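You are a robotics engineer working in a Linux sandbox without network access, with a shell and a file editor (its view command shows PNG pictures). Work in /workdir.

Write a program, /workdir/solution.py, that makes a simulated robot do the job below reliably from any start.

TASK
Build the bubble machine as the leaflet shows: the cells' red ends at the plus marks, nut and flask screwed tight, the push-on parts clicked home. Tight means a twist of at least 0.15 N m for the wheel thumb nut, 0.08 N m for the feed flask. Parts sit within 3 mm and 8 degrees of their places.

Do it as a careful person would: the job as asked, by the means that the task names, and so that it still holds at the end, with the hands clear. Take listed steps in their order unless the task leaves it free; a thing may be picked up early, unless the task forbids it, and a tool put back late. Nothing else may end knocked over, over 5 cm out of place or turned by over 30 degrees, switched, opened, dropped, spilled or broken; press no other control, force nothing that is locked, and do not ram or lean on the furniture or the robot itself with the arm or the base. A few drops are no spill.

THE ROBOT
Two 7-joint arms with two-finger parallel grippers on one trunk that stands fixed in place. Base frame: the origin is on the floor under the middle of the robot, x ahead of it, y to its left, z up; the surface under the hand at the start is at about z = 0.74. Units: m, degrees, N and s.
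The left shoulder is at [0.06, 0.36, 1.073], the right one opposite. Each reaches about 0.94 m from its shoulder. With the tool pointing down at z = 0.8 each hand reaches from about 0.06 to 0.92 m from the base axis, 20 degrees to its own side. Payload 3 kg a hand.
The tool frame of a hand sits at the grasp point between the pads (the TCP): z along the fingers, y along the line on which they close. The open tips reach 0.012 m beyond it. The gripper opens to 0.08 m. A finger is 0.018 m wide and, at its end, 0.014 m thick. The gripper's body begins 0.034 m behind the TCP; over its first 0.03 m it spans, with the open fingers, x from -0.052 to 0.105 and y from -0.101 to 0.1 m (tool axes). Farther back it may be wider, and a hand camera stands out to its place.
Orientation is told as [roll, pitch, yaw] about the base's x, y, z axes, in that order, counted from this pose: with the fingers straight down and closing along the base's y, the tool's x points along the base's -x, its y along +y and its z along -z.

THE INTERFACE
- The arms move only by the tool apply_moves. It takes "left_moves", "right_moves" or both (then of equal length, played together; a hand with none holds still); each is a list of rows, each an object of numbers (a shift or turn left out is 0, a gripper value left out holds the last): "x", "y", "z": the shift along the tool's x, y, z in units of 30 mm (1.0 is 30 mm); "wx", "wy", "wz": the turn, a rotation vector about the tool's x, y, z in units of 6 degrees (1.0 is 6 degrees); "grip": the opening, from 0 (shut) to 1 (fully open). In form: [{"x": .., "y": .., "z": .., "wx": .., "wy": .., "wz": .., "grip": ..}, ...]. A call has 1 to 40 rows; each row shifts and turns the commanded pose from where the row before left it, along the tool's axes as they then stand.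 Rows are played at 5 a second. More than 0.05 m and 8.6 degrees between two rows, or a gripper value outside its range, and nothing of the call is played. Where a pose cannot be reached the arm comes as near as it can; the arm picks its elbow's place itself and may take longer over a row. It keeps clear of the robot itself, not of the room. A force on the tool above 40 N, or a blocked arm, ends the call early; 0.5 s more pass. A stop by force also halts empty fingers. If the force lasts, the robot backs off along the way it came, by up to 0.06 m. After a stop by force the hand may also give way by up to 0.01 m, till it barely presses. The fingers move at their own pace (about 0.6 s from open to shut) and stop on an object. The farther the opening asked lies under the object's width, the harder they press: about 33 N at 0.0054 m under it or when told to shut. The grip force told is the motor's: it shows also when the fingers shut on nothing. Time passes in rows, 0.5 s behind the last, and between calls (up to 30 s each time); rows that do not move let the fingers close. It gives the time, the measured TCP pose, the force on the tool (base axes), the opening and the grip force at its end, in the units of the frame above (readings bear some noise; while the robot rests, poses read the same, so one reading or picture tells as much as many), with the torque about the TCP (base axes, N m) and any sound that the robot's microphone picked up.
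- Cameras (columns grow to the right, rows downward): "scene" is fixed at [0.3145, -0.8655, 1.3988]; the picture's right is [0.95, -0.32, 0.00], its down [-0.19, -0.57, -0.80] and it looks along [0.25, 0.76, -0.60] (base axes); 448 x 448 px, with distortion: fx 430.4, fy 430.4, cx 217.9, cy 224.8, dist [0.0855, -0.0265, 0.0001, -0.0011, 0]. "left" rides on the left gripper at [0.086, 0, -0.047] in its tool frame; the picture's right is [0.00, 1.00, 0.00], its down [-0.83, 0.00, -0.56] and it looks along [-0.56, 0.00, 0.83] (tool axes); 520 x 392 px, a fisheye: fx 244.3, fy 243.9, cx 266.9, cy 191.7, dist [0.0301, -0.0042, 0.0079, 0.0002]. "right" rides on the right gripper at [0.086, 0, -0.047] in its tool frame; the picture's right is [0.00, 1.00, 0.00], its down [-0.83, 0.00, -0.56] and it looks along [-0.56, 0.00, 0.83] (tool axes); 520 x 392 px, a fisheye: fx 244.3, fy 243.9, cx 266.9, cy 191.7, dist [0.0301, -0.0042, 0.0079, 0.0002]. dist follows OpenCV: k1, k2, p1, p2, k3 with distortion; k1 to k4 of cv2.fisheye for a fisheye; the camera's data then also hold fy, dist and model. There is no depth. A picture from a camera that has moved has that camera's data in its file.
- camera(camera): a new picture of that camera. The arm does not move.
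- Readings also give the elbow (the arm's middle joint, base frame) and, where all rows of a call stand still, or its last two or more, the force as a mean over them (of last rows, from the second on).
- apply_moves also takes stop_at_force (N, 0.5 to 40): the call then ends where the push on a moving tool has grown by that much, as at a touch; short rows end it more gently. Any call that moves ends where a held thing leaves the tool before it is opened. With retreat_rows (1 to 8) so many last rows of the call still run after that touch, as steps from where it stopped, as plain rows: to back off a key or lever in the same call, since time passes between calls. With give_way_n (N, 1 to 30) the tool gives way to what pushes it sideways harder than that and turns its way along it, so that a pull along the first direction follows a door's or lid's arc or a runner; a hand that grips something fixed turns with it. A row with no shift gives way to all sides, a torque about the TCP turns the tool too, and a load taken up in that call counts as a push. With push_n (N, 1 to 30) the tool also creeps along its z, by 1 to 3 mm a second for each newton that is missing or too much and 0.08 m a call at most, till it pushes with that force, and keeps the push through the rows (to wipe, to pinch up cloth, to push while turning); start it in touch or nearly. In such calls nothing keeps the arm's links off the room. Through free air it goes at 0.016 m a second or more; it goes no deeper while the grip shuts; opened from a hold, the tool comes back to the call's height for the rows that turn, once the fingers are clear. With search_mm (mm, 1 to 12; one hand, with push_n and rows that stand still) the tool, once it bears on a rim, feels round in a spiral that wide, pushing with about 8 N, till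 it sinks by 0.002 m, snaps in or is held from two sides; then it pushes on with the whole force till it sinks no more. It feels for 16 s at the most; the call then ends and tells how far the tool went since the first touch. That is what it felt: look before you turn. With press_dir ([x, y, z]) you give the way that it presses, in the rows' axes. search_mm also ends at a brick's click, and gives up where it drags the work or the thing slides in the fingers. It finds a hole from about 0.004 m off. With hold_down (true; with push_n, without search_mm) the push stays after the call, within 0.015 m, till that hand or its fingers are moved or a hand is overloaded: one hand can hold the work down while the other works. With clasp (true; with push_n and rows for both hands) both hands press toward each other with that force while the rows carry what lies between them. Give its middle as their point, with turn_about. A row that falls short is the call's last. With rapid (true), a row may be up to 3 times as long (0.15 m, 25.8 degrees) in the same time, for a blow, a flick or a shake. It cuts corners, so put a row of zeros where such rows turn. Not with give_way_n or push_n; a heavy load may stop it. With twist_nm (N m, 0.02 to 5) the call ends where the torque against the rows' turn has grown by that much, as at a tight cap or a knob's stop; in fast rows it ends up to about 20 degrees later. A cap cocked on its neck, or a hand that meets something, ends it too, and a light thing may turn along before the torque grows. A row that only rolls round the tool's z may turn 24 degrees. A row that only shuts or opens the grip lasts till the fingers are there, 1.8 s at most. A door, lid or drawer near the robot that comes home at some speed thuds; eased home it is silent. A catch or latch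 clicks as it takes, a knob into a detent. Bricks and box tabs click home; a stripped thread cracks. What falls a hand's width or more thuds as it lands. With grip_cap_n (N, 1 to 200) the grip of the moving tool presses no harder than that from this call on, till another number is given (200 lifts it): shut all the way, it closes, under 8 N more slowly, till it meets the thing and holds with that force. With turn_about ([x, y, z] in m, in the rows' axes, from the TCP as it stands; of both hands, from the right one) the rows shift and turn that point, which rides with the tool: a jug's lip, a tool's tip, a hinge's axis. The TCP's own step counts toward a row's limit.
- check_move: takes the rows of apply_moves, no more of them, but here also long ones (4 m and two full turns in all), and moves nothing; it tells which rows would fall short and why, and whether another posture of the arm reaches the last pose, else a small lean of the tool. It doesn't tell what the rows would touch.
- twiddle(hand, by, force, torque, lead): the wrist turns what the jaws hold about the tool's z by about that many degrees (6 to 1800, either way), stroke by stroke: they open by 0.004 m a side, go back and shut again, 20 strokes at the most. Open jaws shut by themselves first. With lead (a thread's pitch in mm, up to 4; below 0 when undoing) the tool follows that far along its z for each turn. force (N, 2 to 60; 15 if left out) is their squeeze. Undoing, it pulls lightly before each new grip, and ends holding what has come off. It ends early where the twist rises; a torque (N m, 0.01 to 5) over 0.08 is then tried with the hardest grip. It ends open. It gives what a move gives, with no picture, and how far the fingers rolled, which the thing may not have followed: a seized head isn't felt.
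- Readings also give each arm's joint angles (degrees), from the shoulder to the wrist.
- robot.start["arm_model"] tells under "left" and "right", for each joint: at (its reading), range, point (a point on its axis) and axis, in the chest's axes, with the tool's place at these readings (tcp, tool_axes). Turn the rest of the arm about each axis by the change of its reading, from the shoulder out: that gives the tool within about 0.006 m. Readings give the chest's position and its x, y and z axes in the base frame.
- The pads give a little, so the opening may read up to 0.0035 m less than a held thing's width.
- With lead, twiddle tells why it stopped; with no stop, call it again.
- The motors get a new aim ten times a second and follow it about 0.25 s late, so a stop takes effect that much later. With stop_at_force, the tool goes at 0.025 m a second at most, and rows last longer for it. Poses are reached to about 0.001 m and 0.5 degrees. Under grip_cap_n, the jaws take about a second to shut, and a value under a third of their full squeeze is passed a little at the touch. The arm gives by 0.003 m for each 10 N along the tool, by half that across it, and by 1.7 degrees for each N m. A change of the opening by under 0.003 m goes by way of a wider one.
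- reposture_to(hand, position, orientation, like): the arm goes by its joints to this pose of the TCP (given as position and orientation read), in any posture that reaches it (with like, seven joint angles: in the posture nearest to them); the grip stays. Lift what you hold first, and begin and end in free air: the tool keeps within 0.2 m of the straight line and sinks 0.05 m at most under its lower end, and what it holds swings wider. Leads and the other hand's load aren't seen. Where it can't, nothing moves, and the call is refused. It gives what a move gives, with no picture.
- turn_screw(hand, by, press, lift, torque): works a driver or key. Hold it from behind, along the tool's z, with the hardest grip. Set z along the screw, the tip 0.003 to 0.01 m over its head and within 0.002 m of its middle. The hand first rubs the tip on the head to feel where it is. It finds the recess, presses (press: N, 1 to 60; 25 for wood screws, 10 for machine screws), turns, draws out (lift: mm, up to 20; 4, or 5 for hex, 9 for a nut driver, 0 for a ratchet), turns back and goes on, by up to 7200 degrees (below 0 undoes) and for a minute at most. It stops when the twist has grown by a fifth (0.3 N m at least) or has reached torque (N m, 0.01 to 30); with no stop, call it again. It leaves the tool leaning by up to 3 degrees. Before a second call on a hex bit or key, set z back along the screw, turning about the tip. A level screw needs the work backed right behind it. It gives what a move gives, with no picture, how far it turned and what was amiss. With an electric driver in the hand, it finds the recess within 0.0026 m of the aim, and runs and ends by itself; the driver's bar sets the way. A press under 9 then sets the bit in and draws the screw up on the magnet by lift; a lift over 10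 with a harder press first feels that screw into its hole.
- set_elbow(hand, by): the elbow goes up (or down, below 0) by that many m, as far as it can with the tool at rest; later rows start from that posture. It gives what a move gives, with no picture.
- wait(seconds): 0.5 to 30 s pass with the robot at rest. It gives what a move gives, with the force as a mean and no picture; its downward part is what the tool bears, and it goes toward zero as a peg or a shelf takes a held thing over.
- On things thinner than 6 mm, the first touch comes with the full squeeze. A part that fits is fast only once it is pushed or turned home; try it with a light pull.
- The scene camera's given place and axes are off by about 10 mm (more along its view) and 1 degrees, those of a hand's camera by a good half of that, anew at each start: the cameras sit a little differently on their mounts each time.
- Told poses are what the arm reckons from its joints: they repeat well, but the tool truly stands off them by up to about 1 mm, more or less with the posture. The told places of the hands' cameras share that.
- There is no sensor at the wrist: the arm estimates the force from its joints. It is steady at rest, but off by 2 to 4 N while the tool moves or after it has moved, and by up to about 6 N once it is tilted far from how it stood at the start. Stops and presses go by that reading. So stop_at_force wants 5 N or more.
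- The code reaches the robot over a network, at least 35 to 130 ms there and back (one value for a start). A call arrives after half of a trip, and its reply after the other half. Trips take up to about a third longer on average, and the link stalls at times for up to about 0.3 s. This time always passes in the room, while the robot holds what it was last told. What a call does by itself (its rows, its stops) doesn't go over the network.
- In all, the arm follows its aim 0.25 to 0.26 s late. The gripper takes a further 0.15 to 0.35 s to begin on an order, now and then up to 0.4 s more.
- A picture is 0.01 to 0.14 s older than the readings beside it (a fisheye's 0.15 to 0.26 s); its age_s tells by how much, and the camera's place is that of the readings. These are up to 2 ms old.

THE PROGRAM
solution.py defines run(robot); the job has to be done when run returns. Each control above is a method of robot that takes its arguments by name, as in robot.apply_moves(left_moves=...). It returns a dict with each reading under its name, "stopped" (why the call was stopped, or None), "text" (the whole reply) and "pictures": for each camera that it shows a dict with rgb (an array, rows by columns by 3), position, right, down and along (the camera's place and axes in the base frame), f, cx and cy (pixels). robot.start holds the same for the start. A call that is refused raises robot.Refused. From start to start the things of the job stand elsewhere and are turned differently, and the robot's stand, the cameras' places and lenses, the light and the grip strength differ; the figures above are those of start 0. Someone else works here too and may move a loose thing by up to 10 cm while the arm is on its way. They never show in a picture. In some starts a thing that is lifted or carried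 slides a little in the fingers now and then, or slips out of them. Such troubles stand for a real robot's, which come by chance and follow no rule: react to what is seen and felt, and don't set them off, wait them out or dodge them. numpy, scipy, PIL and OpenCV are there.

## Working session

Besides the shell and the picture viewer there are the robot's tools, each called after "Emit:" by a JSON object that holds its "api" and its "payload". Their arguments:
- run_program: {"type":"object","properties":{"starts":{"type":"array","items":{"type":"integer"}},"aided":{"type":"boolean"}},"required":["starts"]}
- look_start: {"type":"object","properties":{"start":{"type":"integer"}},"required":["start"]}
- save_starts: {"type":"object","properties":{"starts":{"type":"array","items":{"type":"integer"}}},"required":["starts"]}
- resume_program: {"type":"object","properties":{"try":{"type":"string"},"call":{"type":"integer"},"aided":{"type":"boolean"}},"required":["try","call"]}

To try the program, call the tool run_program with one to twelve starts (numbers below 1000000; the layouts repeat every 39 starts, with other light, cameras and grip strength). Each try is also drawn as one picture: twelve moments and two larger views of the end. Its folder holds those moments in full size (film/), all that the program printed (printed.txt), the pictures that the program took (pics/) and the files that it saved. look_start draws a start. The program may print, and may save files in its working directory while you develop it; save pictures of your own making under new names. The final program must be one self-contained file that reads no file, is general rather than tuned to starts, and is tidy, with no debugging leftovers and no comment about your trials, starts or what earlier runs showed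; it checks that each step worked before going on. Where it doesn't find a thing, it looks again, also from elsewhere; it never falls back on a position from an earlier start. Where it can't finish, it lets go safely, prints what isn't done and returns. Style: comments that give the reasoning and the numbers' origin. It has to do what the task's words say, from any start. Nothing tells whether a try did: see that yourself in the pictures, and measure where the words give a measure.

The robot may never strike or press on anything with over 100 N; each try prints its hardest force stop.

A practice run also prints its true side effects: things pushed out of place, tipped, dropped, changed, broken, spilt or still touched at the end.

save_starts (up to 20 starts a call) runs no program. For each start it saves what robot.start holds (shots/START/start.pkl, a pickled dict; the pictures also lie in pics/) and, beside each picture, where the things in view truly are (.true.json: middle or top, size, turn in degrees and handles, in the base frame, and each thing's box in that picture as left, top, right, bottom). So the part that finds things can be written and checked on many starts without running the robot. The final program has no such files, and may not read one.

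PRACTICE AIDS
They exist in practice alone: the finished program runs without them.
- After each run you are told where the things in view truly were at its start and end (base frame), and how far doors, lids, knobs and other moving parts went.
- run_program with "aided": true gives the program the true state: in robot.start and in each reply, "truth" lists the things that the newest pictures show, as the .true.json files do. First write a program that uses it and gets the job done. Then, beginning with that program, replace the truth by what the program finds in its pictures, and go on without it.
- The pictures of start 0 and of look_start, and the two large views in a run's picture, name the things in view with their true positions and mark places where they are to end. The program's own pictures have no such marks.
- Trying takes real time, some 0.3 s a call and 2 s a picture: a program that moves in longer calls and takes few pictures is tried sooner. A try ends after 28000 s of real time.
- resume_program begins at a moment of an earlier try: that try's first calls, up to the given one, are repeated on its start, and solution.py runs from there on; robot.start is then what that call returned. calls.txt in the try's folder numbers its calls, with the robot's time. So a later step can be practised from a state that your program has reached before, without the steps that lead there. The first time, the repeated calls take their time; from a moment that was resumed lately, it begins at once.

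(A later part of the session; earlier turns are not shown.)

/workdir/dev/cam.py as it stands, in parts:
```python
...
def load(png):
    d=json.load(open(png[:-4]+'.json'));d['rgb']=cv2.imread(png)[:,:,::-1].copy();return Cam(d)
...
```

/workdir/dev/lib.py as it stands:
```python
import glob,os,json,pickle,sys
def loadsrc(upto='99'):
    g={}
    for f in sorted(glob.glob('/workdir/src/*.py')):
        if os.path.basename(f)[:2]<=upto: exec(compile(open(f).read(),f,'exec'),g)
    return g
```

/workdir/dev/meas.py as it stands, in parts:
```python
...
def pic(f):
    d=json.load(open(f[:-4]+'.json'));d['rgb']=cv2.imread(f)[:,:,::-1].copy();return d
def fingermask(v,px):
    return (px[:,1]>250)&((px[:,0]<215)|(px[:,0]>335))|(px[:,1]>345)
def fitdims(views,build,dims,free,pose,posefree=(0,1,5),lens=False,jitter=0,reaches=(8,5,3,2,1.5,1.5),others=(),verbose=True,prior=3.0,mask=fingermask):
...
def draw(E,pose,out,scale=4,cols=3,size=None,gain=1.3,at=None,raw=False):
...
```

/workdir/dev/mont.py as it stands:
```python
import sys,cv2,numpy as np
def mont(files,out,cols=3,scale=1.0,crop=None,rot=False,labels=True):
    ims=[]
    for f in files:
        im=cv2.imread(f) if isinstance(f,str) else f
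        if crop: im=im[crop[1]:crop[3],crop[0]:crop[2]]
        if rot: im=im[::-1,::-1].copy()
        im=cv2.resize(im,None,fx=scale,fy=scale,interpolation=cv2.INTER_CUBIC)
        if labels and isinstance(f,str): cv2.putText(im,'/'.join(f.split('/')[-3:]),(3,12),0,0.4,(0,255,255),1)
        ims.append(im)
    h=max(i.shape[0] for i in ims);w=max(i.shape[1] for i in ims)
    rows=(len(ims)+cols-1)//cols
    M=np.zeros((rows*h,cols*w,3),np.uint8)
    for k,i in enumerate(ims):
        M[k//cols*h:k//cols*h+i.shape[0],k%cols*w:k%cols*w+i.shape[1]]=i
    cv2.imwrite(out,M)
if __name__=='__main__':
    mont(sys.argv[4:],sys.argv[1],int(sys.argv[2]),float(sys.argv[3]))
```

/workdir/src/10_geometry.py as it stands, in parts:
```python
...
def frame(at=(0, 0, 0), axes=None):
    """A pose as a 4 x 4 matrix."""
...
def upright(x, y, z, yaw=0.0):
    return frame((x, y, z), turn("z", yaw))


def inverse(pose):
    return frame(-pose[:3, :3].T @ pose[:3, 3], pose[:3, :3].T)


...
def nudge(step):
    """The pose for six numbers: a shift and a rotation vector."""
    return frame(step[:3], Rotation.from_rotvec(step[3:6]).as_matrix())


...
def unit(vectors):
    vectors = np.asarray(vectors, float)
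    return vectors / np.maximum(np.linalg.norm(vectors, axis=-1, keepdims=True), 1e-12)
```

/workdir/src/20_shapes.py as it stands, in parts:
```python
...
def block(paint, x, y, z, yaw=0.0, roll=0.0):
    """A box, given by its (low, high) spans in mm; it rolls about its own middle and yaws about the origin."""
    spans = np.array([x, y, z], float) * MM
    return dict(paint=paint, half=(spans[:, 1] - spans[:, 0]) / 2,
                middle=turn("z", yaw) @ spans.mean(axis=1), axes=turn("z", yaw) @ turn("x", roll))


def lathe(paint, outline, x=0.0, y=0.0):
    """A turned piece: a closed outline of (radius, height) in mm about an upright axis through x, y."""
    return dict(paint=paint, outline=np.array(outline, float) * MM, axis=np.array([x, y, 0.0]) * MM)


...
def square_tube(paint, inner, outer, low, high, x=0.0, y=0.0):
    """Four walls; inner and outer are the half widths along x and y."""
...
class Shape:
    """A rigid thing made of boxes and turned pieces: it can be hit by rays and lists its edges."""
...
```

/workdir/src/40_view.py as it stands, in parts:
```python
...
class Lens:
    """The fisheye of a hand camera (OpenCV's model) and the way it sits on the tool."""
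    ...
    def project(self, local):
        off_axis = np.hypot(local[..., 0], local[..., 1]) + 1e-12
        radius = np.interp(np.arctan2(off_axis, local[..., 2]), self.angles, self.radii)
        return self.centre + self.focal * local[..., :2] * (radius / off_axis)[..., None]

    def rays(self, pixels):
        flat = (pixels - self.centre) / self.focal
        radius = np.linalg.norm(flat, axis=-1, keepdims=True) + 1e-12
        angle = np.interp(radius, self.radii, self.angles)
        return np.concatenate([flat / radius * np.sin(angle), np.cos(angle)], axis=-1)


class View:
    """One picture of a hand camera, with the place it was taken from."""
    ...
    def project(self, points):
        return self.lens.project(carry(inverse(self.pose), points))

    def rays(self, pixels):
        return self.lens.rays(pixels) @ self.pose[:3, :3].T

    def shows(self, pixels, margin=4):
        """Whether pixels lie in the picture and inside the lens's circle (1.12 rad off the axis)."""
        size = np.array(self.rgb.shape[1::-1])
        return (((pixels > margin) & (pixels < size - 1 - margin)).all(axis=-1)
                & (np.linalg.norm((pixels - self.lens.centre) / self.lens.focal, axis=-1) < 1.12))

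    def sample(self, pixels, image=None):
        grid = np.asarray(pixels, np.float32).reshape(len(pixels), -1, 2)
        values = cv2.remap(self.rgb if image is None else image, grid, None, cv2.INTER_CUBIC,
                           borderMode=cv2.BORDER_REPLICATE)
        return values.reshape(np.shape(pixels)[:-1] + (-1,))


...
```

```bash
cd /workdir/dev && cat > logs.py <<'EOF'
from meas import *
np.set_printoptions(suppress=True,linewidth=200)
def readlog(run):
    out=[];f=open(f'/workdir/runs/{run}/log.pkl','rb')
    while True:
        try: out.append(pickle.load(f))
        except EOFError: break
    return out
def toolpose(r,h):
    return frame(r[h+'_position'],Rotation.from_euler('xyz',r[h+'_orientation'],degrees=True).as_matrix()@HAND_DOWN)
def pictures(run,h):
    lg=readlog(run);fs=sorted(glob.glob(f'/workdir/runs/{run}/pics/*_{h}.png'));rs=[]
    for n,k,r in lg:
        if h+'_position' in r: last=r
        if r.get('pictures') and h in r['pictures']: rs.append(last)
    assert len(fs)==len(rs),(len(fs),len(rs))
    return [(pic(f),r) for f,r in zip(fs,rs)]
EOF
cat > a1.py <<'EOF'
from logs import *
for run in ['005_start3','005_start8']:
  for h in ('right','left'):
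    P=pictures(run,h);L=Lens(P[0][0])
    for p,r in P:
        v=View(p,L);T=inverse(toolpose(r,h))@v.told
        print(run,h,(T[:3,3]*1e3).round(2),np.degrees(Rotation.from_matrix(T[:3,:3]).as_euler('xyz')).round(2),p.get('age_s'))
EOF
python a1.py; cd ..;  python dev/mont.py v/a.png 3 1.0 $(ls runs/005_start3/pics/*right.png | tail -n +2 | head -9)
```

```text
005_start3 right [ 86.4  -0.1 -47.8] [-34.24  -0.03  90.01] 0.218
005_start3 right [ 86.4   0.  -47.6] [-34.24  -0.03  89.98] 0.216
005_start3 right [ 86.34  -0.17 -47.15] [-34.24  -0.11  89.96] 0.193
005_start3 right [ 86.01   0.54 -47.79] [-34.21  -0.04  89.97] 0.207
005_start3 right [ 85.1    0.26 -47.95] [-34.15   0.09  89.98] 0.211
005_start3 right [ 86.13   0.4  -47.88] [-34.23   0.01  89.99] 0.211
005_start3 right [ 85.91  -0.39 -47.78] [-34.22   0.01  89.99] 0.214
005_start3 right [ 86.33  -0.17 -48.17] [-34.23  -0.08  90.  ] 0.199
005_start3 right [ 86.56  -0.28 -47.81] [-34.2   -0.06  89.98] 0.201
005_start3 right [ 86.01  -0.28 -47.7 ] [-34.24  -0.01  89.97] 0.218
005_start3 right [ 86.32   0.08 -47.95] [-34.26  -0.07  90.01] 0.196
005_start3 left [ 85.2   0.7 -46.6] [-34.23  -0.06  90.02] 0.213
005_start3 left [ 85.3   1.2 -46.4] [-34.23  -0.05  90.  ] 0.215
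005_start3 left [ 84.91   0.98 -46.91] [-34.18  -0.05  89.95] 0.217
005_start3 left [ 86.51   0.78 -46.42] [-34.25   0.01  89.94] 0.198
005_start3 left [ 86.62  -0.72 -46.45] [-34.24   0.07  89.93] 0.202
005_start3 left [ 85.8    1.04 -47.1 ] [-34.21  -0.09  89.99] 0.212
005_start3 left [ 84.44   0.28 -46.65] [-34.14  -0.03  89.99] 0.215
005_start3 left [ 85.46   0.7  -46.28] [-34.2   -0.03  89.93] 0.2
005_start3 left [ 84.81   0.68 -46.86] [-34.2   -0.01  90.01] 0.215
005_start3 left [ 85.1    1.05 -46.6 ] [-34.19   0.    89.92] 0.213
005_start3 left [ 85.26   0.83 -46.71] [-34.2   -0.06  89.93] 0.2
005_start8 right [ 85.48  -0.55 -48.05] [-34.34  -0.1   89.9 ] 0.237
005_start8 right [ 85.58  -0.15 -48.15] [-34.33  -0.11  89.91] 0.243
005_start8 right [ 85.49  -0.4  -48.07] [-34.28  -0.03  90.  ] 0.229
005_start8 right [ 86.23  -0.18 -47.75] [-34.15  -0.14  89.88] 0.239
005_start8 right [ 85.98   0.34 -47.65] [-34.14   0.05  89.88] 0.233
005_start8 right [ 85.93  -0.41 -48.03] [-34.19  -0.09  89.91] 0.254
005_start8 right [ 84.96  -0.05 -47.88] [-34.35  -0.01  89.93] 0.234
005_start8 right [ 85.42  -0.47 -47.74] [-34.37  -0.08  89.9 ] 0.25
005_start8 right [ 85.7   -0.1  -47.87] [-34.29  -0.15  89.93] 0.236
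005_start8 right [ 85.52  -0.5  -47.85] [-34.31  -0.03  89.94] 0.23
005_start8 right [ 85.52  -0.4  -47.65] [-34.32  -0.05  89.96] 0.259
005_start8 left [ 86.48   0.5  -46.65] [-34.28  -0.04  89.93] 0.18
005_start8 left [ 86.98   0.58 -46.85] [-34.31  -0.08  89.91] 0.197
005_start8 left [ 86.56   0.72 -46.2 ] [-34.32  -0.1   89.99] 0.183
005_start8 left [ 85.97  -1.15 -46.61] [-34.27   0.07  89.9 ] 0.187
005_start8 left [ 85.    -0.56 -46.5 ] [-34.14   0.05  89.89] 0.197
005_start8 left [ 86.73  -0.11 -46.23] [-34.32   0.    90.  ] 0.202
005_start8 left [ 86.16   1.08 -46.88] [-34.23  -0.12  89.92] 0.205
005_start8 left [ 86.98   0.11 -46.61] [-34.31  -0.04  89.88] 0.208
005_start8 left [ 86.42   0.26 -46.22] [-34.32  -0.09  89.99] 0.194
005_start8 left [ 86.78   0.35 -46.65] [-34.29  -0.12  89.92] 0.197
005_start8 left [ 87.18   0.25 -46.65] [-34.3   -0.06  89.93] 0.2
```

View /workdir/v/a.png

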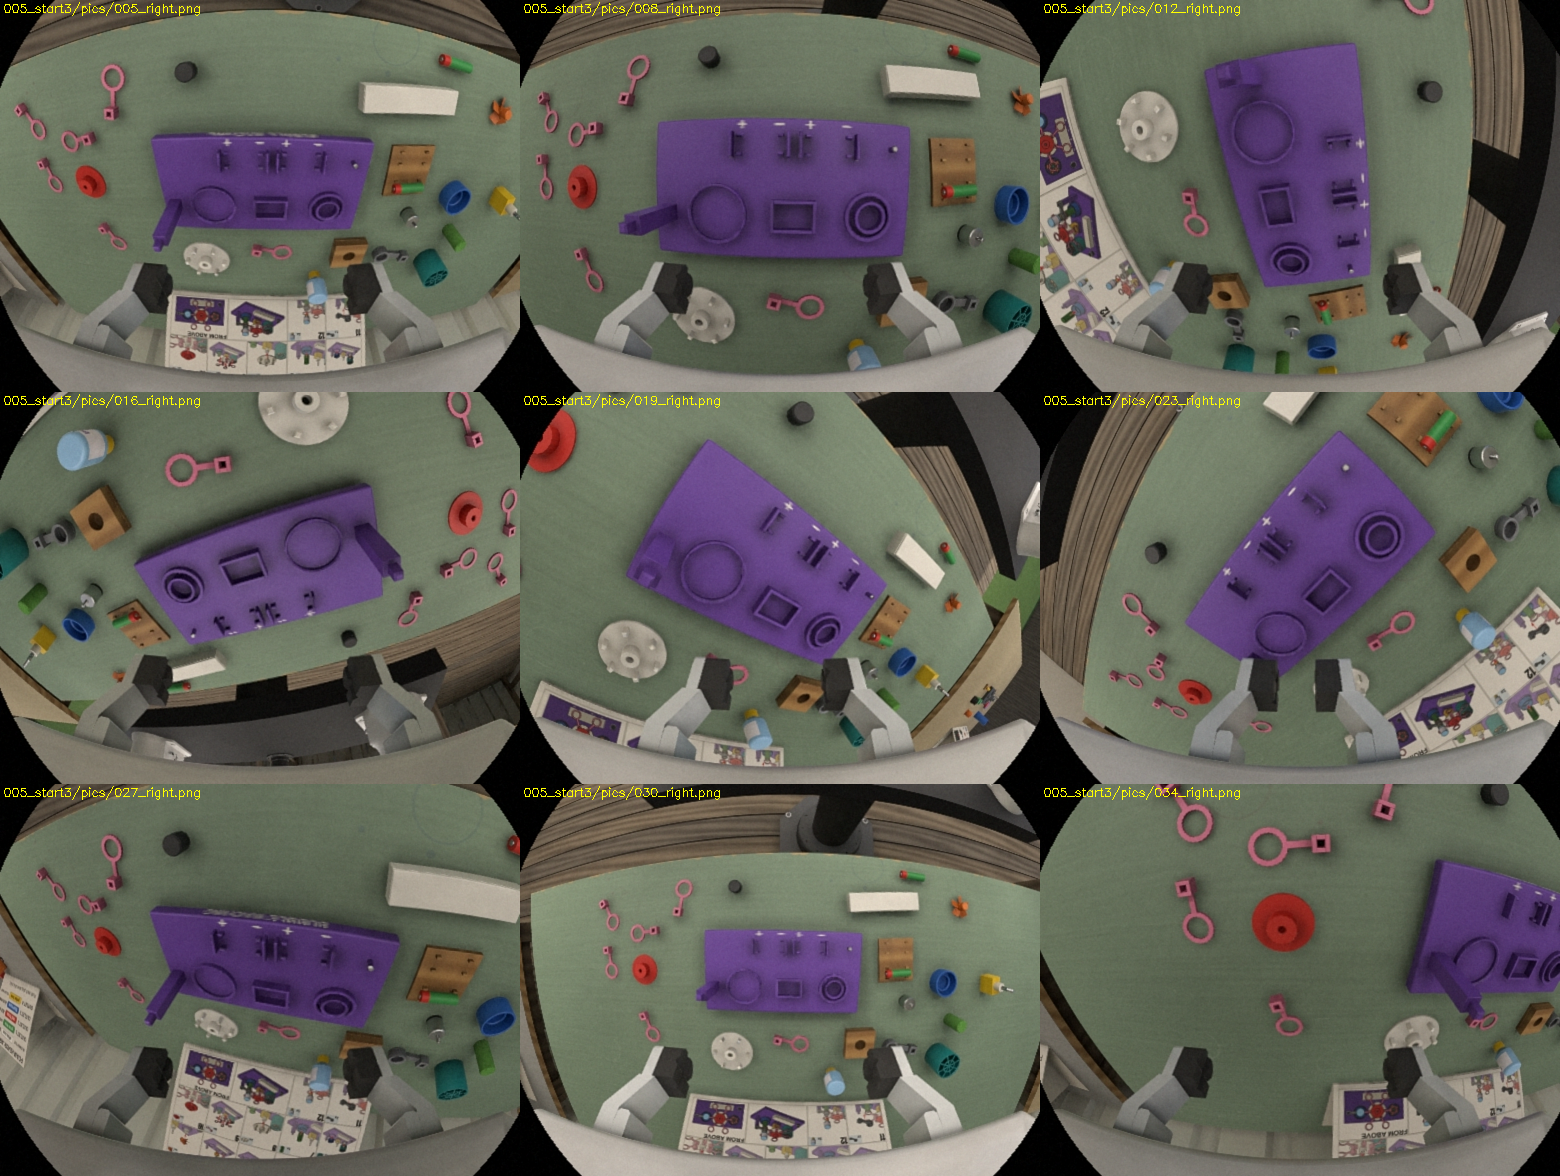

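```bash
cd /workdir/dev && cat > a2.py <<'EOF'
from logs import *
from m2 import base
bd=pickle.load(open('based.pkl','rb'));print({k:round(v,1) for k,v in bd.items()})
MOUNT=frame((.086,0,-.047),Rotation.from_euler('xyz',[-34.24,0,90],degrees=True).as_matrix())
for run in ['005_start3','005_start8','005_start9','005_start16']:
  lg=readlog(run);t=[t for t in lg[0][2]['truth'] if t['name']=='machine base'][0];print(run,t)
  for h in ('right','left'):
    P=pictures(run,h)[1:]
    for mode in ('cam','tool'):
        L=Lens(P[0][0]);V=[View(p,L) for p,r in P]
        if mode=='tool':
            for v,(p,r) in zip(V,P): v.told=toolpose(r,h)@MOUNT
        pose=upright(*t['centre'][:2],.74,t.get('turn',t.get('yaw',0)) if 0 else [v for k,v in t.items() if 'turn' in k or 'yaw' in k][0])
        d,pose,E=fitdims(V,base,bd,[],pose,lens=True,reaches=(15,10,6,4,3,2.5),verbose=False)
        print(h,mode,end=' ')
        d,pose,E=fitdims(V,base,bd,[],pose,posefree=(0,1,2,5),lens=True,reaches=(2.5,2,2))
        d,pose,E=fitdims(V,base,bd,[],pose,posefree=(0,1,2,5),lens=True,reaches=(2,2,2),jitter=1,verbose=False)
        J=np.array([v.jit for v in V]);print('      jit rms',(J[:,:3].std(0)*1e3).round(2),np.degrees(J[:,3:].std(0)).round(3))
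EOF
time python a2.py
```

```text
{'L': 133.5, 'W': 70, 'H': np.float64(19.3), 'F': np.float64(5.4), 'px': np.float64(115.8), 'ay': np.float64(25.0), 'pw': np.float64(8.0), 'ph': np.float64(91.6), 'qw': np.float64(4.0), 'qh': np.float64(104.5), 'mi': np.float64(12.6), 'mo': np.float64(15.9), 'mh': np.float64(31.3), 'mx': np.float64(-87.0), 'di': np.float64(20.9), 'do': np.float64(24.6), 'dh': np.float64(27.4), 'ri': np.float64(27.3), 'ro': np.float64(29.3), 'rh': np.float64(24.8), 'rx': np.float64(63.6), 'gi': np.float64(18.6), 'gj': np.float64(12.6), 'go': np.float64(21.4), 'gp': np.float64(15.4), 'gh': np.float64(31.5), 'gx': np.float64(-11.6), 'kr': np.float64(3.1), 'kh': np.float64(30.9), 'kx': np.float64(-110.4), 'ky': np.float64(-43.1), 'c1': np.float64(-44.9), 'c2': np.float64(21.5), 'cy': np.float64(-43.2), 'wi': np.float64(26.1), 'wo': np.float64(28.5), 'ww': np.float64(12.4), 'wh': np.float64(31.1), 'ti': np.float64(17.1), 'to': np.float64(22.9), 'ui': np.float64(7.9), 'uo': np.float64(10.3), 'th': np.float64(27.0), 'sx': np.float64(17.8), 'sy': np.float64(-64.0)}
005_start3 {'name': 'machine base', 'centre': [0.527, -0.204, 0.792], 'size': [0.267, 0.14, 0.105], 'yaw': -92.0, 'tilt': 0, 'foot_top_z': [0.74, 0.845]}
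right cam rms 0.52 n 10376.0 / 25940 pose [ 0.5266 -0.2045  0.7396] -91.56 0.0
   
   lens [ 4.59 -0.56 -6.12] [-0.72  0.32  0.34]
      jit rms [0.26 0.16 0.16] [0.021 0.022 0.018]
right tool rms 0.52 n 10389.0 / 25949 pose [ 0.5271 -0.2041  0.7389] -91.56 0.0
   
   lens [ 4.54  0.11 -5.98] [-0.64  0.34  0.33]
      jit rms [0.27 0.17 0.19] [0.022 0.025 0.023]
left cam rms 0.52 n 10981.0 / 26855 pose [ 0.5274 -0.2036  0.7388] -91.52 0.0
   
   lens [  0.23  -2.15 -14.87] [-0.27 -0.18  0.26]
      jit rms [0.22 0.16 0.16] [0.021 0.02  0.023]
left tool rms 0.52 n 10988.0 / 26858 pose [ 0.5269 -0.2042  0.7393] -91.51 0.0
   
   lens [  0.49  -1.82 -14.8 ] [-0.2  -0.19  0.17]
      jit rms [0.25 0.16 0.15] [0.019 0.024 0.026]
005_start8 {'name': 'machine base', 'centre': [0.503, 0.029, 0.792], 'size': [0.267, 0.14, 0.105], 'yaw': -85.0, 'tilt': 0, 'foot_top_z': [0.74, 0.845]}
right cam rms 0.54 n 10476.0 / 25883 pose [0.5036 0.0273 0.7393] -85.21 0.0
   
   lens [ 2.37  2.54 -7.49] [-0.38 -0.3   0.14]
      jit rms [0.28 0.22 0.13] [0.018 0.022 0.019]
right tool rms 0.53 n 10475.0 / 25880 pose [0.503  0.0283 0.7386] -85.23 0.0
   
   lens [ 2.67  2.92 -7.39] [-0.4  -0.29  0.05]
      jit rms [0.27 0.12 0.2 ] [0.022 0.021 0.033]
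left cam rms 0.54 n 10829.0 / 26746 pose [0.5017 0.0289 0.7399] -85.11 0.0
   
   lens [ 4.23 -1.83 -7.08] [-0.65  0.5  -0.47]
      jit rms [0.3  0.19 0.22] [0.017 0.03  0.023]
left tool rms 0.53 n 10849.0 / 26743 pose [0.5024 0.0288 0.7404] -85.08 0.0
   
   lens [ 4.65 -1.87 -7.36] [-0.7   0.44 -0.59]
      jit rms [0.26 0.19 0.28] [0.024 0.023 0.033]
005_start9 {'name': 'machine base', 'centre': [0.5, -0.091, 0.792], 'size': [0.267, 0.14, 0.105], 'yaw': -89.0, 'tilt': 0, 'foot_top_z': [0.74, 0.845]}
right cam rms 0.51 n 10247.0 / 25422 pose [ 0.5006 -0.0903  0.7401] -88.53 0.0
   
   lens [-0.36 -4.32  8.86] [-0.22  0.51 -0.36]
      jit rms [0.33 0.17 0.15] [0.023 0.027 0.02 ]
right tool rms 0.52 n 10235.0 / 25409 pose [ 0.5002 -0.0907  0.7398] -88.68 0.0
   
   lens [ 0.33 -4.17  8.57] [-0.25  0.37 -0.31]
      jit rms [0.31 0.18 0.12] [0.027 0.02  0.023]
left cam rms 0.51 n 10460.0 / 26155 pose [ 0.5007 -0.0916  0.7399] -88.49 0.0
   
   lens [ 5.03 -0.07  8.61] [-0.05 -0.32  0.1 ]
      jit rms [0.21 0.17 0.18] [0.018 0.023 0.016]
left tool rms 0.52 n 10459.0 / 26162 pose [ 0.5004 -0.0906  0.7405] -88.52 0.0
   
   lens [5.24 0.37 8.24] [-0.   -0.31  0.08]
      jit rms [0.24 0.11 0.15] [0.018 0.024 0.022]
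005_start16 {'name': 'machine base', 'centre': [0.62, 0.048, 0.792], 'size': [0.267, 0.14, 0.105], 'yaw': -90.0, 'tilt': 0, 'foot_top_z': [0.74, 0.845]}
right cam rms 0.52 n 10519.0 / 26093 pose [0.6194 0.0481 0.7393] -89.98 0.0
   
   lens [ -5.62   1.61 -14.04] [ 0.2   0.51 -0.4 ]
      jit rms [0.28 0.13 0.18] [0.019 0.02  0.018]
right tool rms 0.53 n 10493.0 / 26095 pose [0.6197 0.0485 0.7387] -89.95 0.0
   
   lens [ -5.65   2.12 -13.86] [ 0.29  0.49 -0.35]
      jit rms [0.29 0.17 0.24] [0.021 0.027 0.024]
left cam rms 0.53 n 10667.0 / 26341 pose [0.6201 0.0489 0.7386] -90.09 0.0
   
   lens [ 4.68 -0.98  2.74] [ 0.23 -0.04 -0.15]
      jit rms [0.24 0.12 0.2 ] [0.02  0.022 0.021]
left tool rms 0.54 n 10664.0 / 26352 pose [0.6199 0.0481 0.7395] -90.03 0.0
   
   lens [ 4.57 -0.52  2.26] [ 0.26 -0.04 -0.16]
      jit rms [0.24 0.18 0.18] [0.021 0.022 0.019]
real	1m24.990s
user	1m36.143s
sys	0m1.752s
```

```bash
cd /workdir/dev && cat > cal4.py <<'EOF'
from logs import *
from m2 import base
from mont import mont
bd=pickle.load(open('based.pkl','rb'))
def run4():
    if os.path.exists('cal4.pkl'): errs=pickle.load(open('cal4.pkl','rb'))
    else: errs=None
    out={}
    for h in ('right','left'):
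        fs=sorted(glob.glob(f'../runs/004_start0/pics/*{h}.png'))[1:]
        L=Lens(pic(fs[0]));out[h]=[View(pic(f),L) for f in fs]
        if errs: L.error=errs[h]
    if not errs:
        V,W=out['right'],out['left'];V[0].lens.error=pickle.load(open('L004r2.pkl','rb'));W[0].lens.error=nudge(np.array([-.005,0,0,0,0,0]))
        fitdims(W[:5]+W[17:19],base,bd,[],upright(.577,-.119,.74,-84),lens=True,reaches=(15,10,6,4,3,2.5,2),jitter=1)
        pickle.dump({h:out[h][0].lens.error for h in out},open('cal4.pkl','wb'))
    return out['right']+out['left']
def near(P,VS,n):
    P=np.array(P);ok=[v for v in VS if v.shows(v.project(P[None]),20)[0] and not fingermask(v,v.project(P[None])+[0,10])[0]]
    return sorted(ok,key=lambda v:np.linalg.norm(v.pose[:3,3]-P))[:n]
def crop(v,P,size,out=330,gain=1.4):
    P=np.array(P);e=v.pose[:3,3];z=unit(P-e);x=unit(np.cross(z,UP+[1e-3,0,0]));y=np.cross(z,x)
    g=(np.arange(out)/out-.5)*size;pts=P+g[None,:,None]*x+g[:,None,None]*y
    return np.clip(v.sample(v.project(pts))[:,:,::-1]*gain,0,255).astype(np.uint8)
if __name__=='__main__':
    VS=run4();ims=[]
    for P,s in (((.748,-.168,.75),.1),((.785,-.04,.77),.09),((.515,.30,.75),.08)):
        vs=near(P,VS,5);print([round(np.linalg.norm(v.pose[:3,3]-P),3) for v in vs]);ims+=[crop(v,P,s) for v in vs]
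    mont(ims,'../v/a.png',5)
EOF
python cal4.py
```

```text
rms 0.47 n 6833.0 / 17086 pose [ 0.5764 -0.1197  0.74  ] -83.85 0.0
   
   lens [-4.58 -1.03 -4.93] [ 0.12  0.08 -0.06]
[np.float64(0.169), np.float64(0.186), np.float64(0.238), np.float64(0.252), np.float64(0.265)]
[np.float64(0.203), np.float64(0.232), np.float64(0.254), np.float64(0.272), np.float64(0.3)]
[np.float64(0.167), np.float64(0.206), np.float64(0.214), np.float64(0.238), np.float64(0.246)]
```

View /workdir/v/a.png

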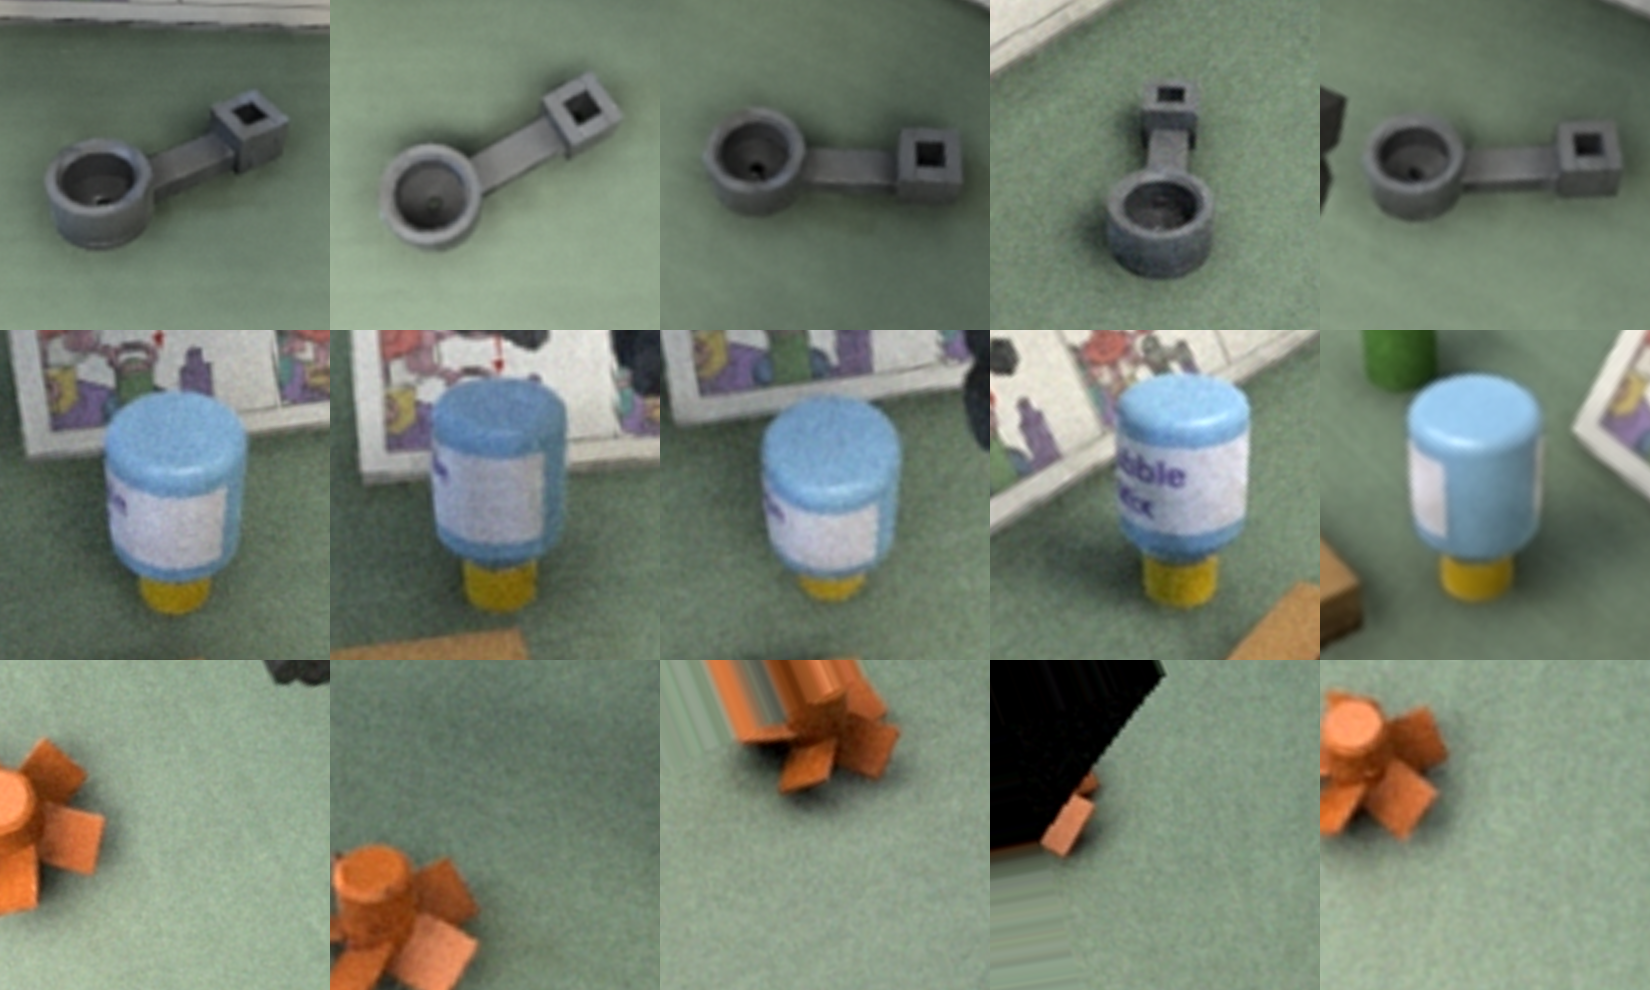

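```bash
cd /workdir/dev && cat > m4.py <<'EOF'
from cal4 import *
VS=run4()
G=lambda d:type('g',(),d)
def arm(d):
    g=G(d);return Shape(*square_tube('grey',(g.i,g.i),(g.o,g.o),0,g.h),block('grey',(g.o,g.x-g.R+.3),(-g.w,g.w),(g.z,g.t)),lathe('grey',[(2,0),(g.R,0),(g.R,g.ch),(g.r,g.ch),(g.r,g.f),(2,g.f)],g.x))
def flask(d):
    g=G(d);return Shape(rod('yellow',g.r,0,g.n),lathe('sky',[(0,g.n),(g.r+1,g.n),(g.R-2,g.s-3),(g.R,g.s),(g.R,g.h-g.c),(g.R-g.c*.3,g.h-g.c*.3),(g.R-g.c,g.h),(0,g.h)]))
def fan(d):
    g=G(d);return Shape(rod('orange',g.r,0,g.h),*[block('orange',(g.a,g.R),(-g.w,g.w),(g.z-.7,g.z+.7),yaw=360/g.n*k,roll=g.roll) for k in range(g.n)])
pts=[]
import cam as C
obs=[]
for v in near((.515,.33,.75),VS,5):
    im=v.rgb;m=(im[...,0]>1.7*im[...,1])&(im[...,1]>1.6*im[...,2])&(im[...,0]>70)
    yy,xx=np.nonzero(m);c=v.project(np.array([.515,.33,.75]));k=np.hypot(xx-c[0],yy-c[1])<50
    if k.sum()>100:
        r=v.rays(np.array([xx[k].mean(),yy[k].mean()]));e=v.pose[:3,3];pts.append(e+r*(.748-e[2])/r[2])
print(np.round(pts,3));F=np.median(pts,0)
ims=[crop(v,F,.06) for v in near(F,VS,5)]
for k,f,d,p,c in (('arm',arm,dict(i=4.4,o=9,h=15,x=52.3,R=14.5,r=10.5,w=5.5,z=0,t=7,ch=18,f=4),upright(.761,-.194,.74,119),(.748,-.168,.75)),
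   ('flask',flask,dict(r=9.5,n=16,R=17,s=23,h=62,c=3),upright(.785,-.04,.74,0),(.785,-.04,.77))):
    vs=near(c,VS,7)
    d,p,E=fitdims(vs,f,d,[],p,reaches=(10,6,4),verbose=False)
    d,p,E=fitdims(vs,f,d,list(d),p,reaches=(5,4,3,2.5,2,2),jitter=1.5)
    ims+=draw(E[:5],p,None,scale=2.2)
mont(ims,'../v/a.png',5)
EOF
python m4.py
```

```text
[[0.492 0.316 0.748]
 [0.483 0.314 0.748]
 [0.486 0.317 0.748]
 [0.486 0.312 0.748]]
rms 0.62 n 855.0 / 2694 pose [ 0.7584 -0.1926  0.74  ] 118.06 0.0
   i=4.75(0.33), o=8.76(0.15), h=16.22(0.43), x=49.82(0.31), R=13.23(0.14), r=10.20(0.31), w=2.61(0.11), z=1.64(0.38), t=1.64(0.38), ch=15.76(0.34), f=4.45(0.83)
rms 0.7 n 1243.0 / 1905 pose [ 0.7786 -0.0408  0.74  ] 70.37 0.0
   r=9.10(0.24), n=15.58(0.51), R=17.49(0.09), s=24.21(0.32), h=59.83(0.34), c=1.82(0.40)
```

View /workdir/v/a.png

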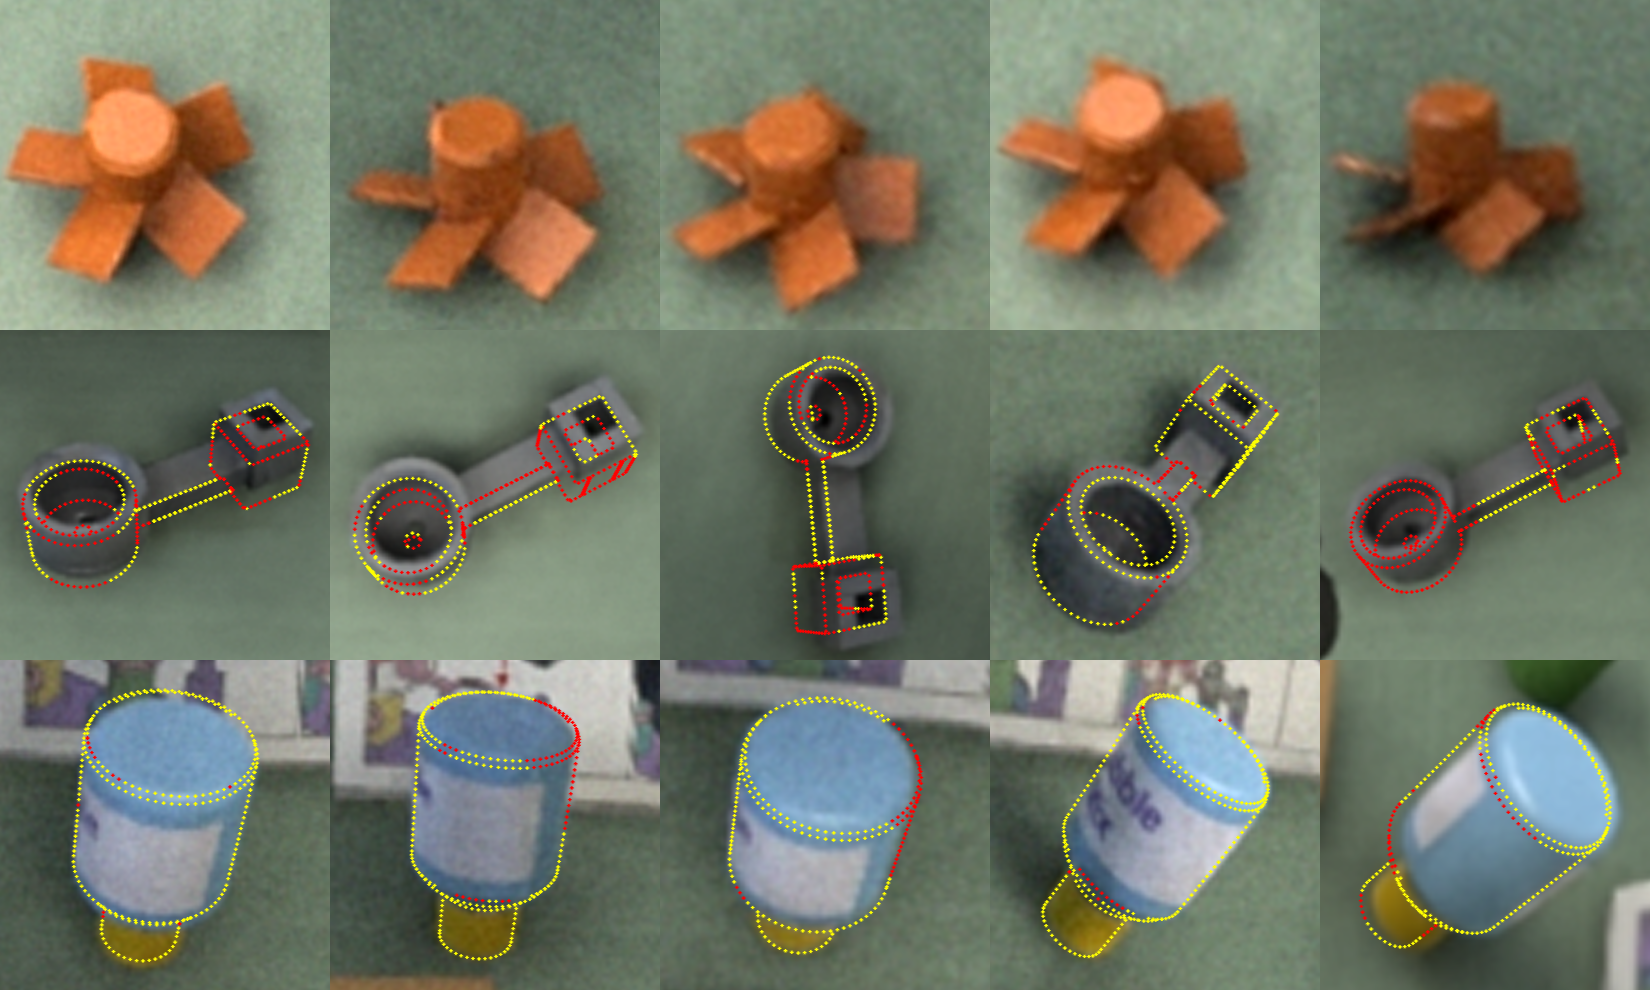

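```bash
cd /workdir/dev && cat > a3.py <<'EOF'
from logs import *
def rowpose(r): return nudge(np.array([r.get(k,0)*.03 for k in 'xyz']+[np.radians(r.get(k,0)*6) for k in ('wx','wy','wz')]))
A=[];B=[]
for run in ['005_start3','005_start8','005_start9','005_start16','005_start23','005_start33']:
    lg=readlog(run);cmd={h:toolpose(lg[0][2],h) for h in('left','right')};last=lg[0][2]
    for i,(n,k,r) in enumerate(lg[1:],1):
        if n=='apply_moves':
            for h in cmd:
                if h+'_moves' in k:
                    D=np.eye(4)
                    for row in k[h+'_moves']: D=D@rowpose(row)
                    a=cmd[h]@D;b=toolpose(last,h)@D;m=toolpose(r,h);m2=toolpose(lg[i+1][2],h) if i+1<len(lg) and lg[i+1][0]=='wait' else m
                    if len(k[h+'_moves'])>1 and run in('005_start3','005_start9'): print(h,len(k[h+'_moves']),'cmd',((m[:3,3]-a[:3,3])*1e3).round(1),((m2[:3,3]-a[:3,3])*1e3).round(1),round(gap(a,m2)[1],2),'meas',((m2[:3,3]-b[:3,3])*1e3).round(1),round(gap(b,m2)[1],2),[l for l in r['text'].split('\n') if not l.startswith(('left_','right_','clock','chest')) and 'joints allow' not in l])
                    cmd[h]=a if gap(a,m2)[0]<.004 else m2
        if 'clock' in r: last=r
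EOF
python a3.py
```

```text
left 11 cmd [-1.3 -0.3 -0.8] [-1.3 -0.3 -0.8] 0.25 meas [-1.3 -0.3 -0.8] 0.25 []
right 4 cmd [-0.   0.2 -0.3] [ 0.1  0.4 -0.1] 0.0 meas [-0.1  0.4  0.2] 0.0 []
right 4 cmd [0.4 0.2 0.3] [0.1 0.2 0.1] 0.1 meas [ 0.1 -0.2  0.2] 0.1 []
right 11 cmd [ 0.1  0.2 -0.4] [-0.1 -0.3 -0.4] 0.2 meas [-0.2 -0.5 -0.5] 0.21 []
right 11 cmd [ 0.4 -0.2  0. ] [0.2 0.1 0. ] 0.23 meas [0.3 0.3 0.6] 0.22 []
right 16 cmd [ 0.1 -0.1 -0.2] [-0.2 -0.3 -0.1] 0.2 meas [-0.3 -0.5 -0.3] 0.42 []
right 12 cmd [0.3 0.5 0. ] [ 0.2  0.3 -0.1] 0.38 meas [0.6 0.7 0. ] 0.26 []
right 7 cmd [-0.5 -0.5 -0.3] [-0.2 -0.4 -0.3] 0.31 meas [-0.4 -0.8 -0.1] 0.2 []
right 5 cmd [-0.   0.3 -0.4] [-0.2  0.2 -0.4] 0.47 meas [0.1 1.5 0. ] 0.41 []
right 8 cmd [-0.1 -0.  -0.8] [ 0.1  0.2 -0.7] 0.31 meas [-1.1 -0.7  0.7] 0.64 []
right 4 cmd [ 0.1  0.4 -0.8] [ 0.1  0.4 -0.4] 0.32 meas [0.6 0.  0.1] 0.14 []
right 7 cmd [-0.3 -0.2 -1.5] [-0.3 -0.2 -1.5] 0.57 meas [-1.6  0.3 -0.8] 0.37 []
left 18 cmd [-0.2  0.2  0.4] [-0.6  0.3 -0. ] 0.0 meas [-0.2  0.3  0.7] 0.0 []
left 4 cmd [-20.    0.2   9.2] [-20.1   0.1   9.2] 5.2 meas [-19.5  -0.2   9.2] 5.2 ['left hand out of reach, approached as far as the arm can: row 4 (row 4: the arm is stretched; short by 0.022 m and 5.0 degrees)']
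left 11 cmd [0.7 0.5 0.7] [ 0.5 -0.1  0. ] 0.18 meas [ 0.5 -0.1  0. ] 0.18 []
left 11 cmd [-0.1  0.3  0.3] [0.2 0.6 0.1] 0.12 meas [-0.3  0.5  0.1] 0.14 []
left 16 cmd [ 0.1 -0.3  0.2] [ 0.1 -0.2 -0.2] 0.33 meas [-0.  -0.6 -0.3] 0.22 []
left 12 cmd [1.  0.9 0.4] [0.4 0.  0.5] 0.1 meas [-0.1  0.3  0.7] 0.24 []
left 7 cmd [ 1.3  0.3 -0.3] [ 0.9 -0.8  0.2] 0.45 meas [ 0.5 -0.6 -0.4] 0.36 []
left 5 cmd [ -9.8  -3.7 -18.7] [-10.2  -3.6 -19. ] 4.5 meas [-11.4  -3.7 -18.8] 4.76 ['left hand out of reach, approached as far as the arm can: row 5 (row 5: the arm is stretched; short by 0.023 m and 5.0 degrees)']
left 8 cmd [-1.2 -0.6 -0.4] [-1.1 -0.8 -0.4] 0.1 meas [-1.1 -0.8 -0.4] 0.1 []
left 4 cmd [-0.9 -0.6 -1.2] [-0.8 -0.5 -0.8] 0.41 meas [ 0.6  0.4 -0.4] 0.49 []
left 16 cmd [-1.8 -0.8 -1.1] [-1.8 -0.8 -1.1] 0.3 meas [ 0.7 -0.5  1.2] 0.2 []
left 10 cmd [ 0.2 -0.4  0.1] [ 0.2 -0.4  0.1] 0.14 meas [ 0.2 -0.4  0.1] 0.14 []
right 8 cmd [-0.3  0.4  0.6] [-0.   0.4  0.9] 0.1 meas [-0.2  0.   0.9] 0.0 []
right 4 cmd [ 0.3 -0.2 -0.3] [0.2 0.2 0.2] 0.14 meas [ 0.3  0.1 -0.7] 0.1 []
right 11 cmd [-0.   0.4  0.9] [-0.1  0.3  0.8] 0.26 meas [-0.3 -0.   0.6] 0.24 []
right 11 cmd [-0.9  0.5  0. ] [-0.4  0.4  0.3] 0.17 meas [-0.3  0.3 -0.6] 0.35 []
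right 16 cmd [ 0.1  0.7 -0.1] [-0.1  0.5  0.1] 0.28 meas [ 0.2  0.1 -0.1] 0.4 []
right 12 cmd [0.1 0.7 0.7] [0.1 0.6 0.4] 0.33 meas [-0.1 -0.   0.1] 0.36 []
right 7 cmd [0.5 0.2 0.5] [0.5 0.5 0.5] 0.36 meas [ 0.4 -0.4  0.3] 0.36 []
right 5 cmd [-0.8  0.5  0.6] [-0.5  0.4  0.2] 0.41 meas [-1.   1.1  0. ] 0.27 []
right 8 cmd [-1.1  0.4  0.5] [-0.8  0.1  0.1] 0.05 meas [ 0.6 -1.   0.9] 0.37 []
right 4 cmd [-1.1 -0.7  0. ] [-1.2 -0.7  0. ] 0.17 meas [-0.4 -0.8 -0.2] 0.14 []
right 9 cmd [-1.5  0.2 -0.5] [-1.5  0.2 -0.5] 0.45 meas [-1.   0.5 -0.4] 0.46 []
left 15 cmd [ 0.4  1.6 -0.2] [ 0.3  1.7 -0.2] 0.25 meas [-1.3  2.8 -2.3] 0.22 []
left 4 cmd [-0.3  1.1 -0.1] [0.1 1.2 0.2] 0.34 meas [-0.2 -0.1  0.3] 0.1 []
left 11 cmd [-0.4  0.3 -0.7] [-0.4  0.5 -0.1] 0.24 meas [-0.5 -0.9 -0.2] 0.41 []
left 11 cmd [-0.6  0.8 -0.5] [-0.6  0.8  0.2] 0.19 meas [-0.3  0.5  0.1] 0.2 []
left 16 cmd [-0.5  0.8  0.2] [-0.5  0.8  0.2] 0.1 meas [ 0.1 -0.1 -0. ] 0.23 []
left 12 cmd [-0.9  0.9  0.3] [-1.2  0.7  0.2] 0.39 meas [-0.7 -0.1  0.1] 0.45 []
left 7 cmd [-0.4  0.6  0.5] [-0.5  0.5  0.4] 0.26 meas [ 0.8 -0.4  0.1] 0.26 []
left 5 cmd [-1.6  0.4 -0.3] [-1.1  0.9  0.1] 0.26 meas [-0.   0.  -0.5] 0.28 []
left 8 cmd [-0.7  0.9 -0.5] [-0.6  1.  -0.5] 0.33 meas [1.3 0.6 0.1] 0.44 []
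left 4 cmd [-0.   1.  -0.9] [-0.3  0.7 -0.8] 0.28 meas [ 0.6 -0.3 -0.7] 0.24 []
left 14 cmd [ 0.2  0.8 -1.7] [ 0.2  0.8 -1.7] 0.27 meas [-0.9 -0.7  0.2] 0.3 []
```

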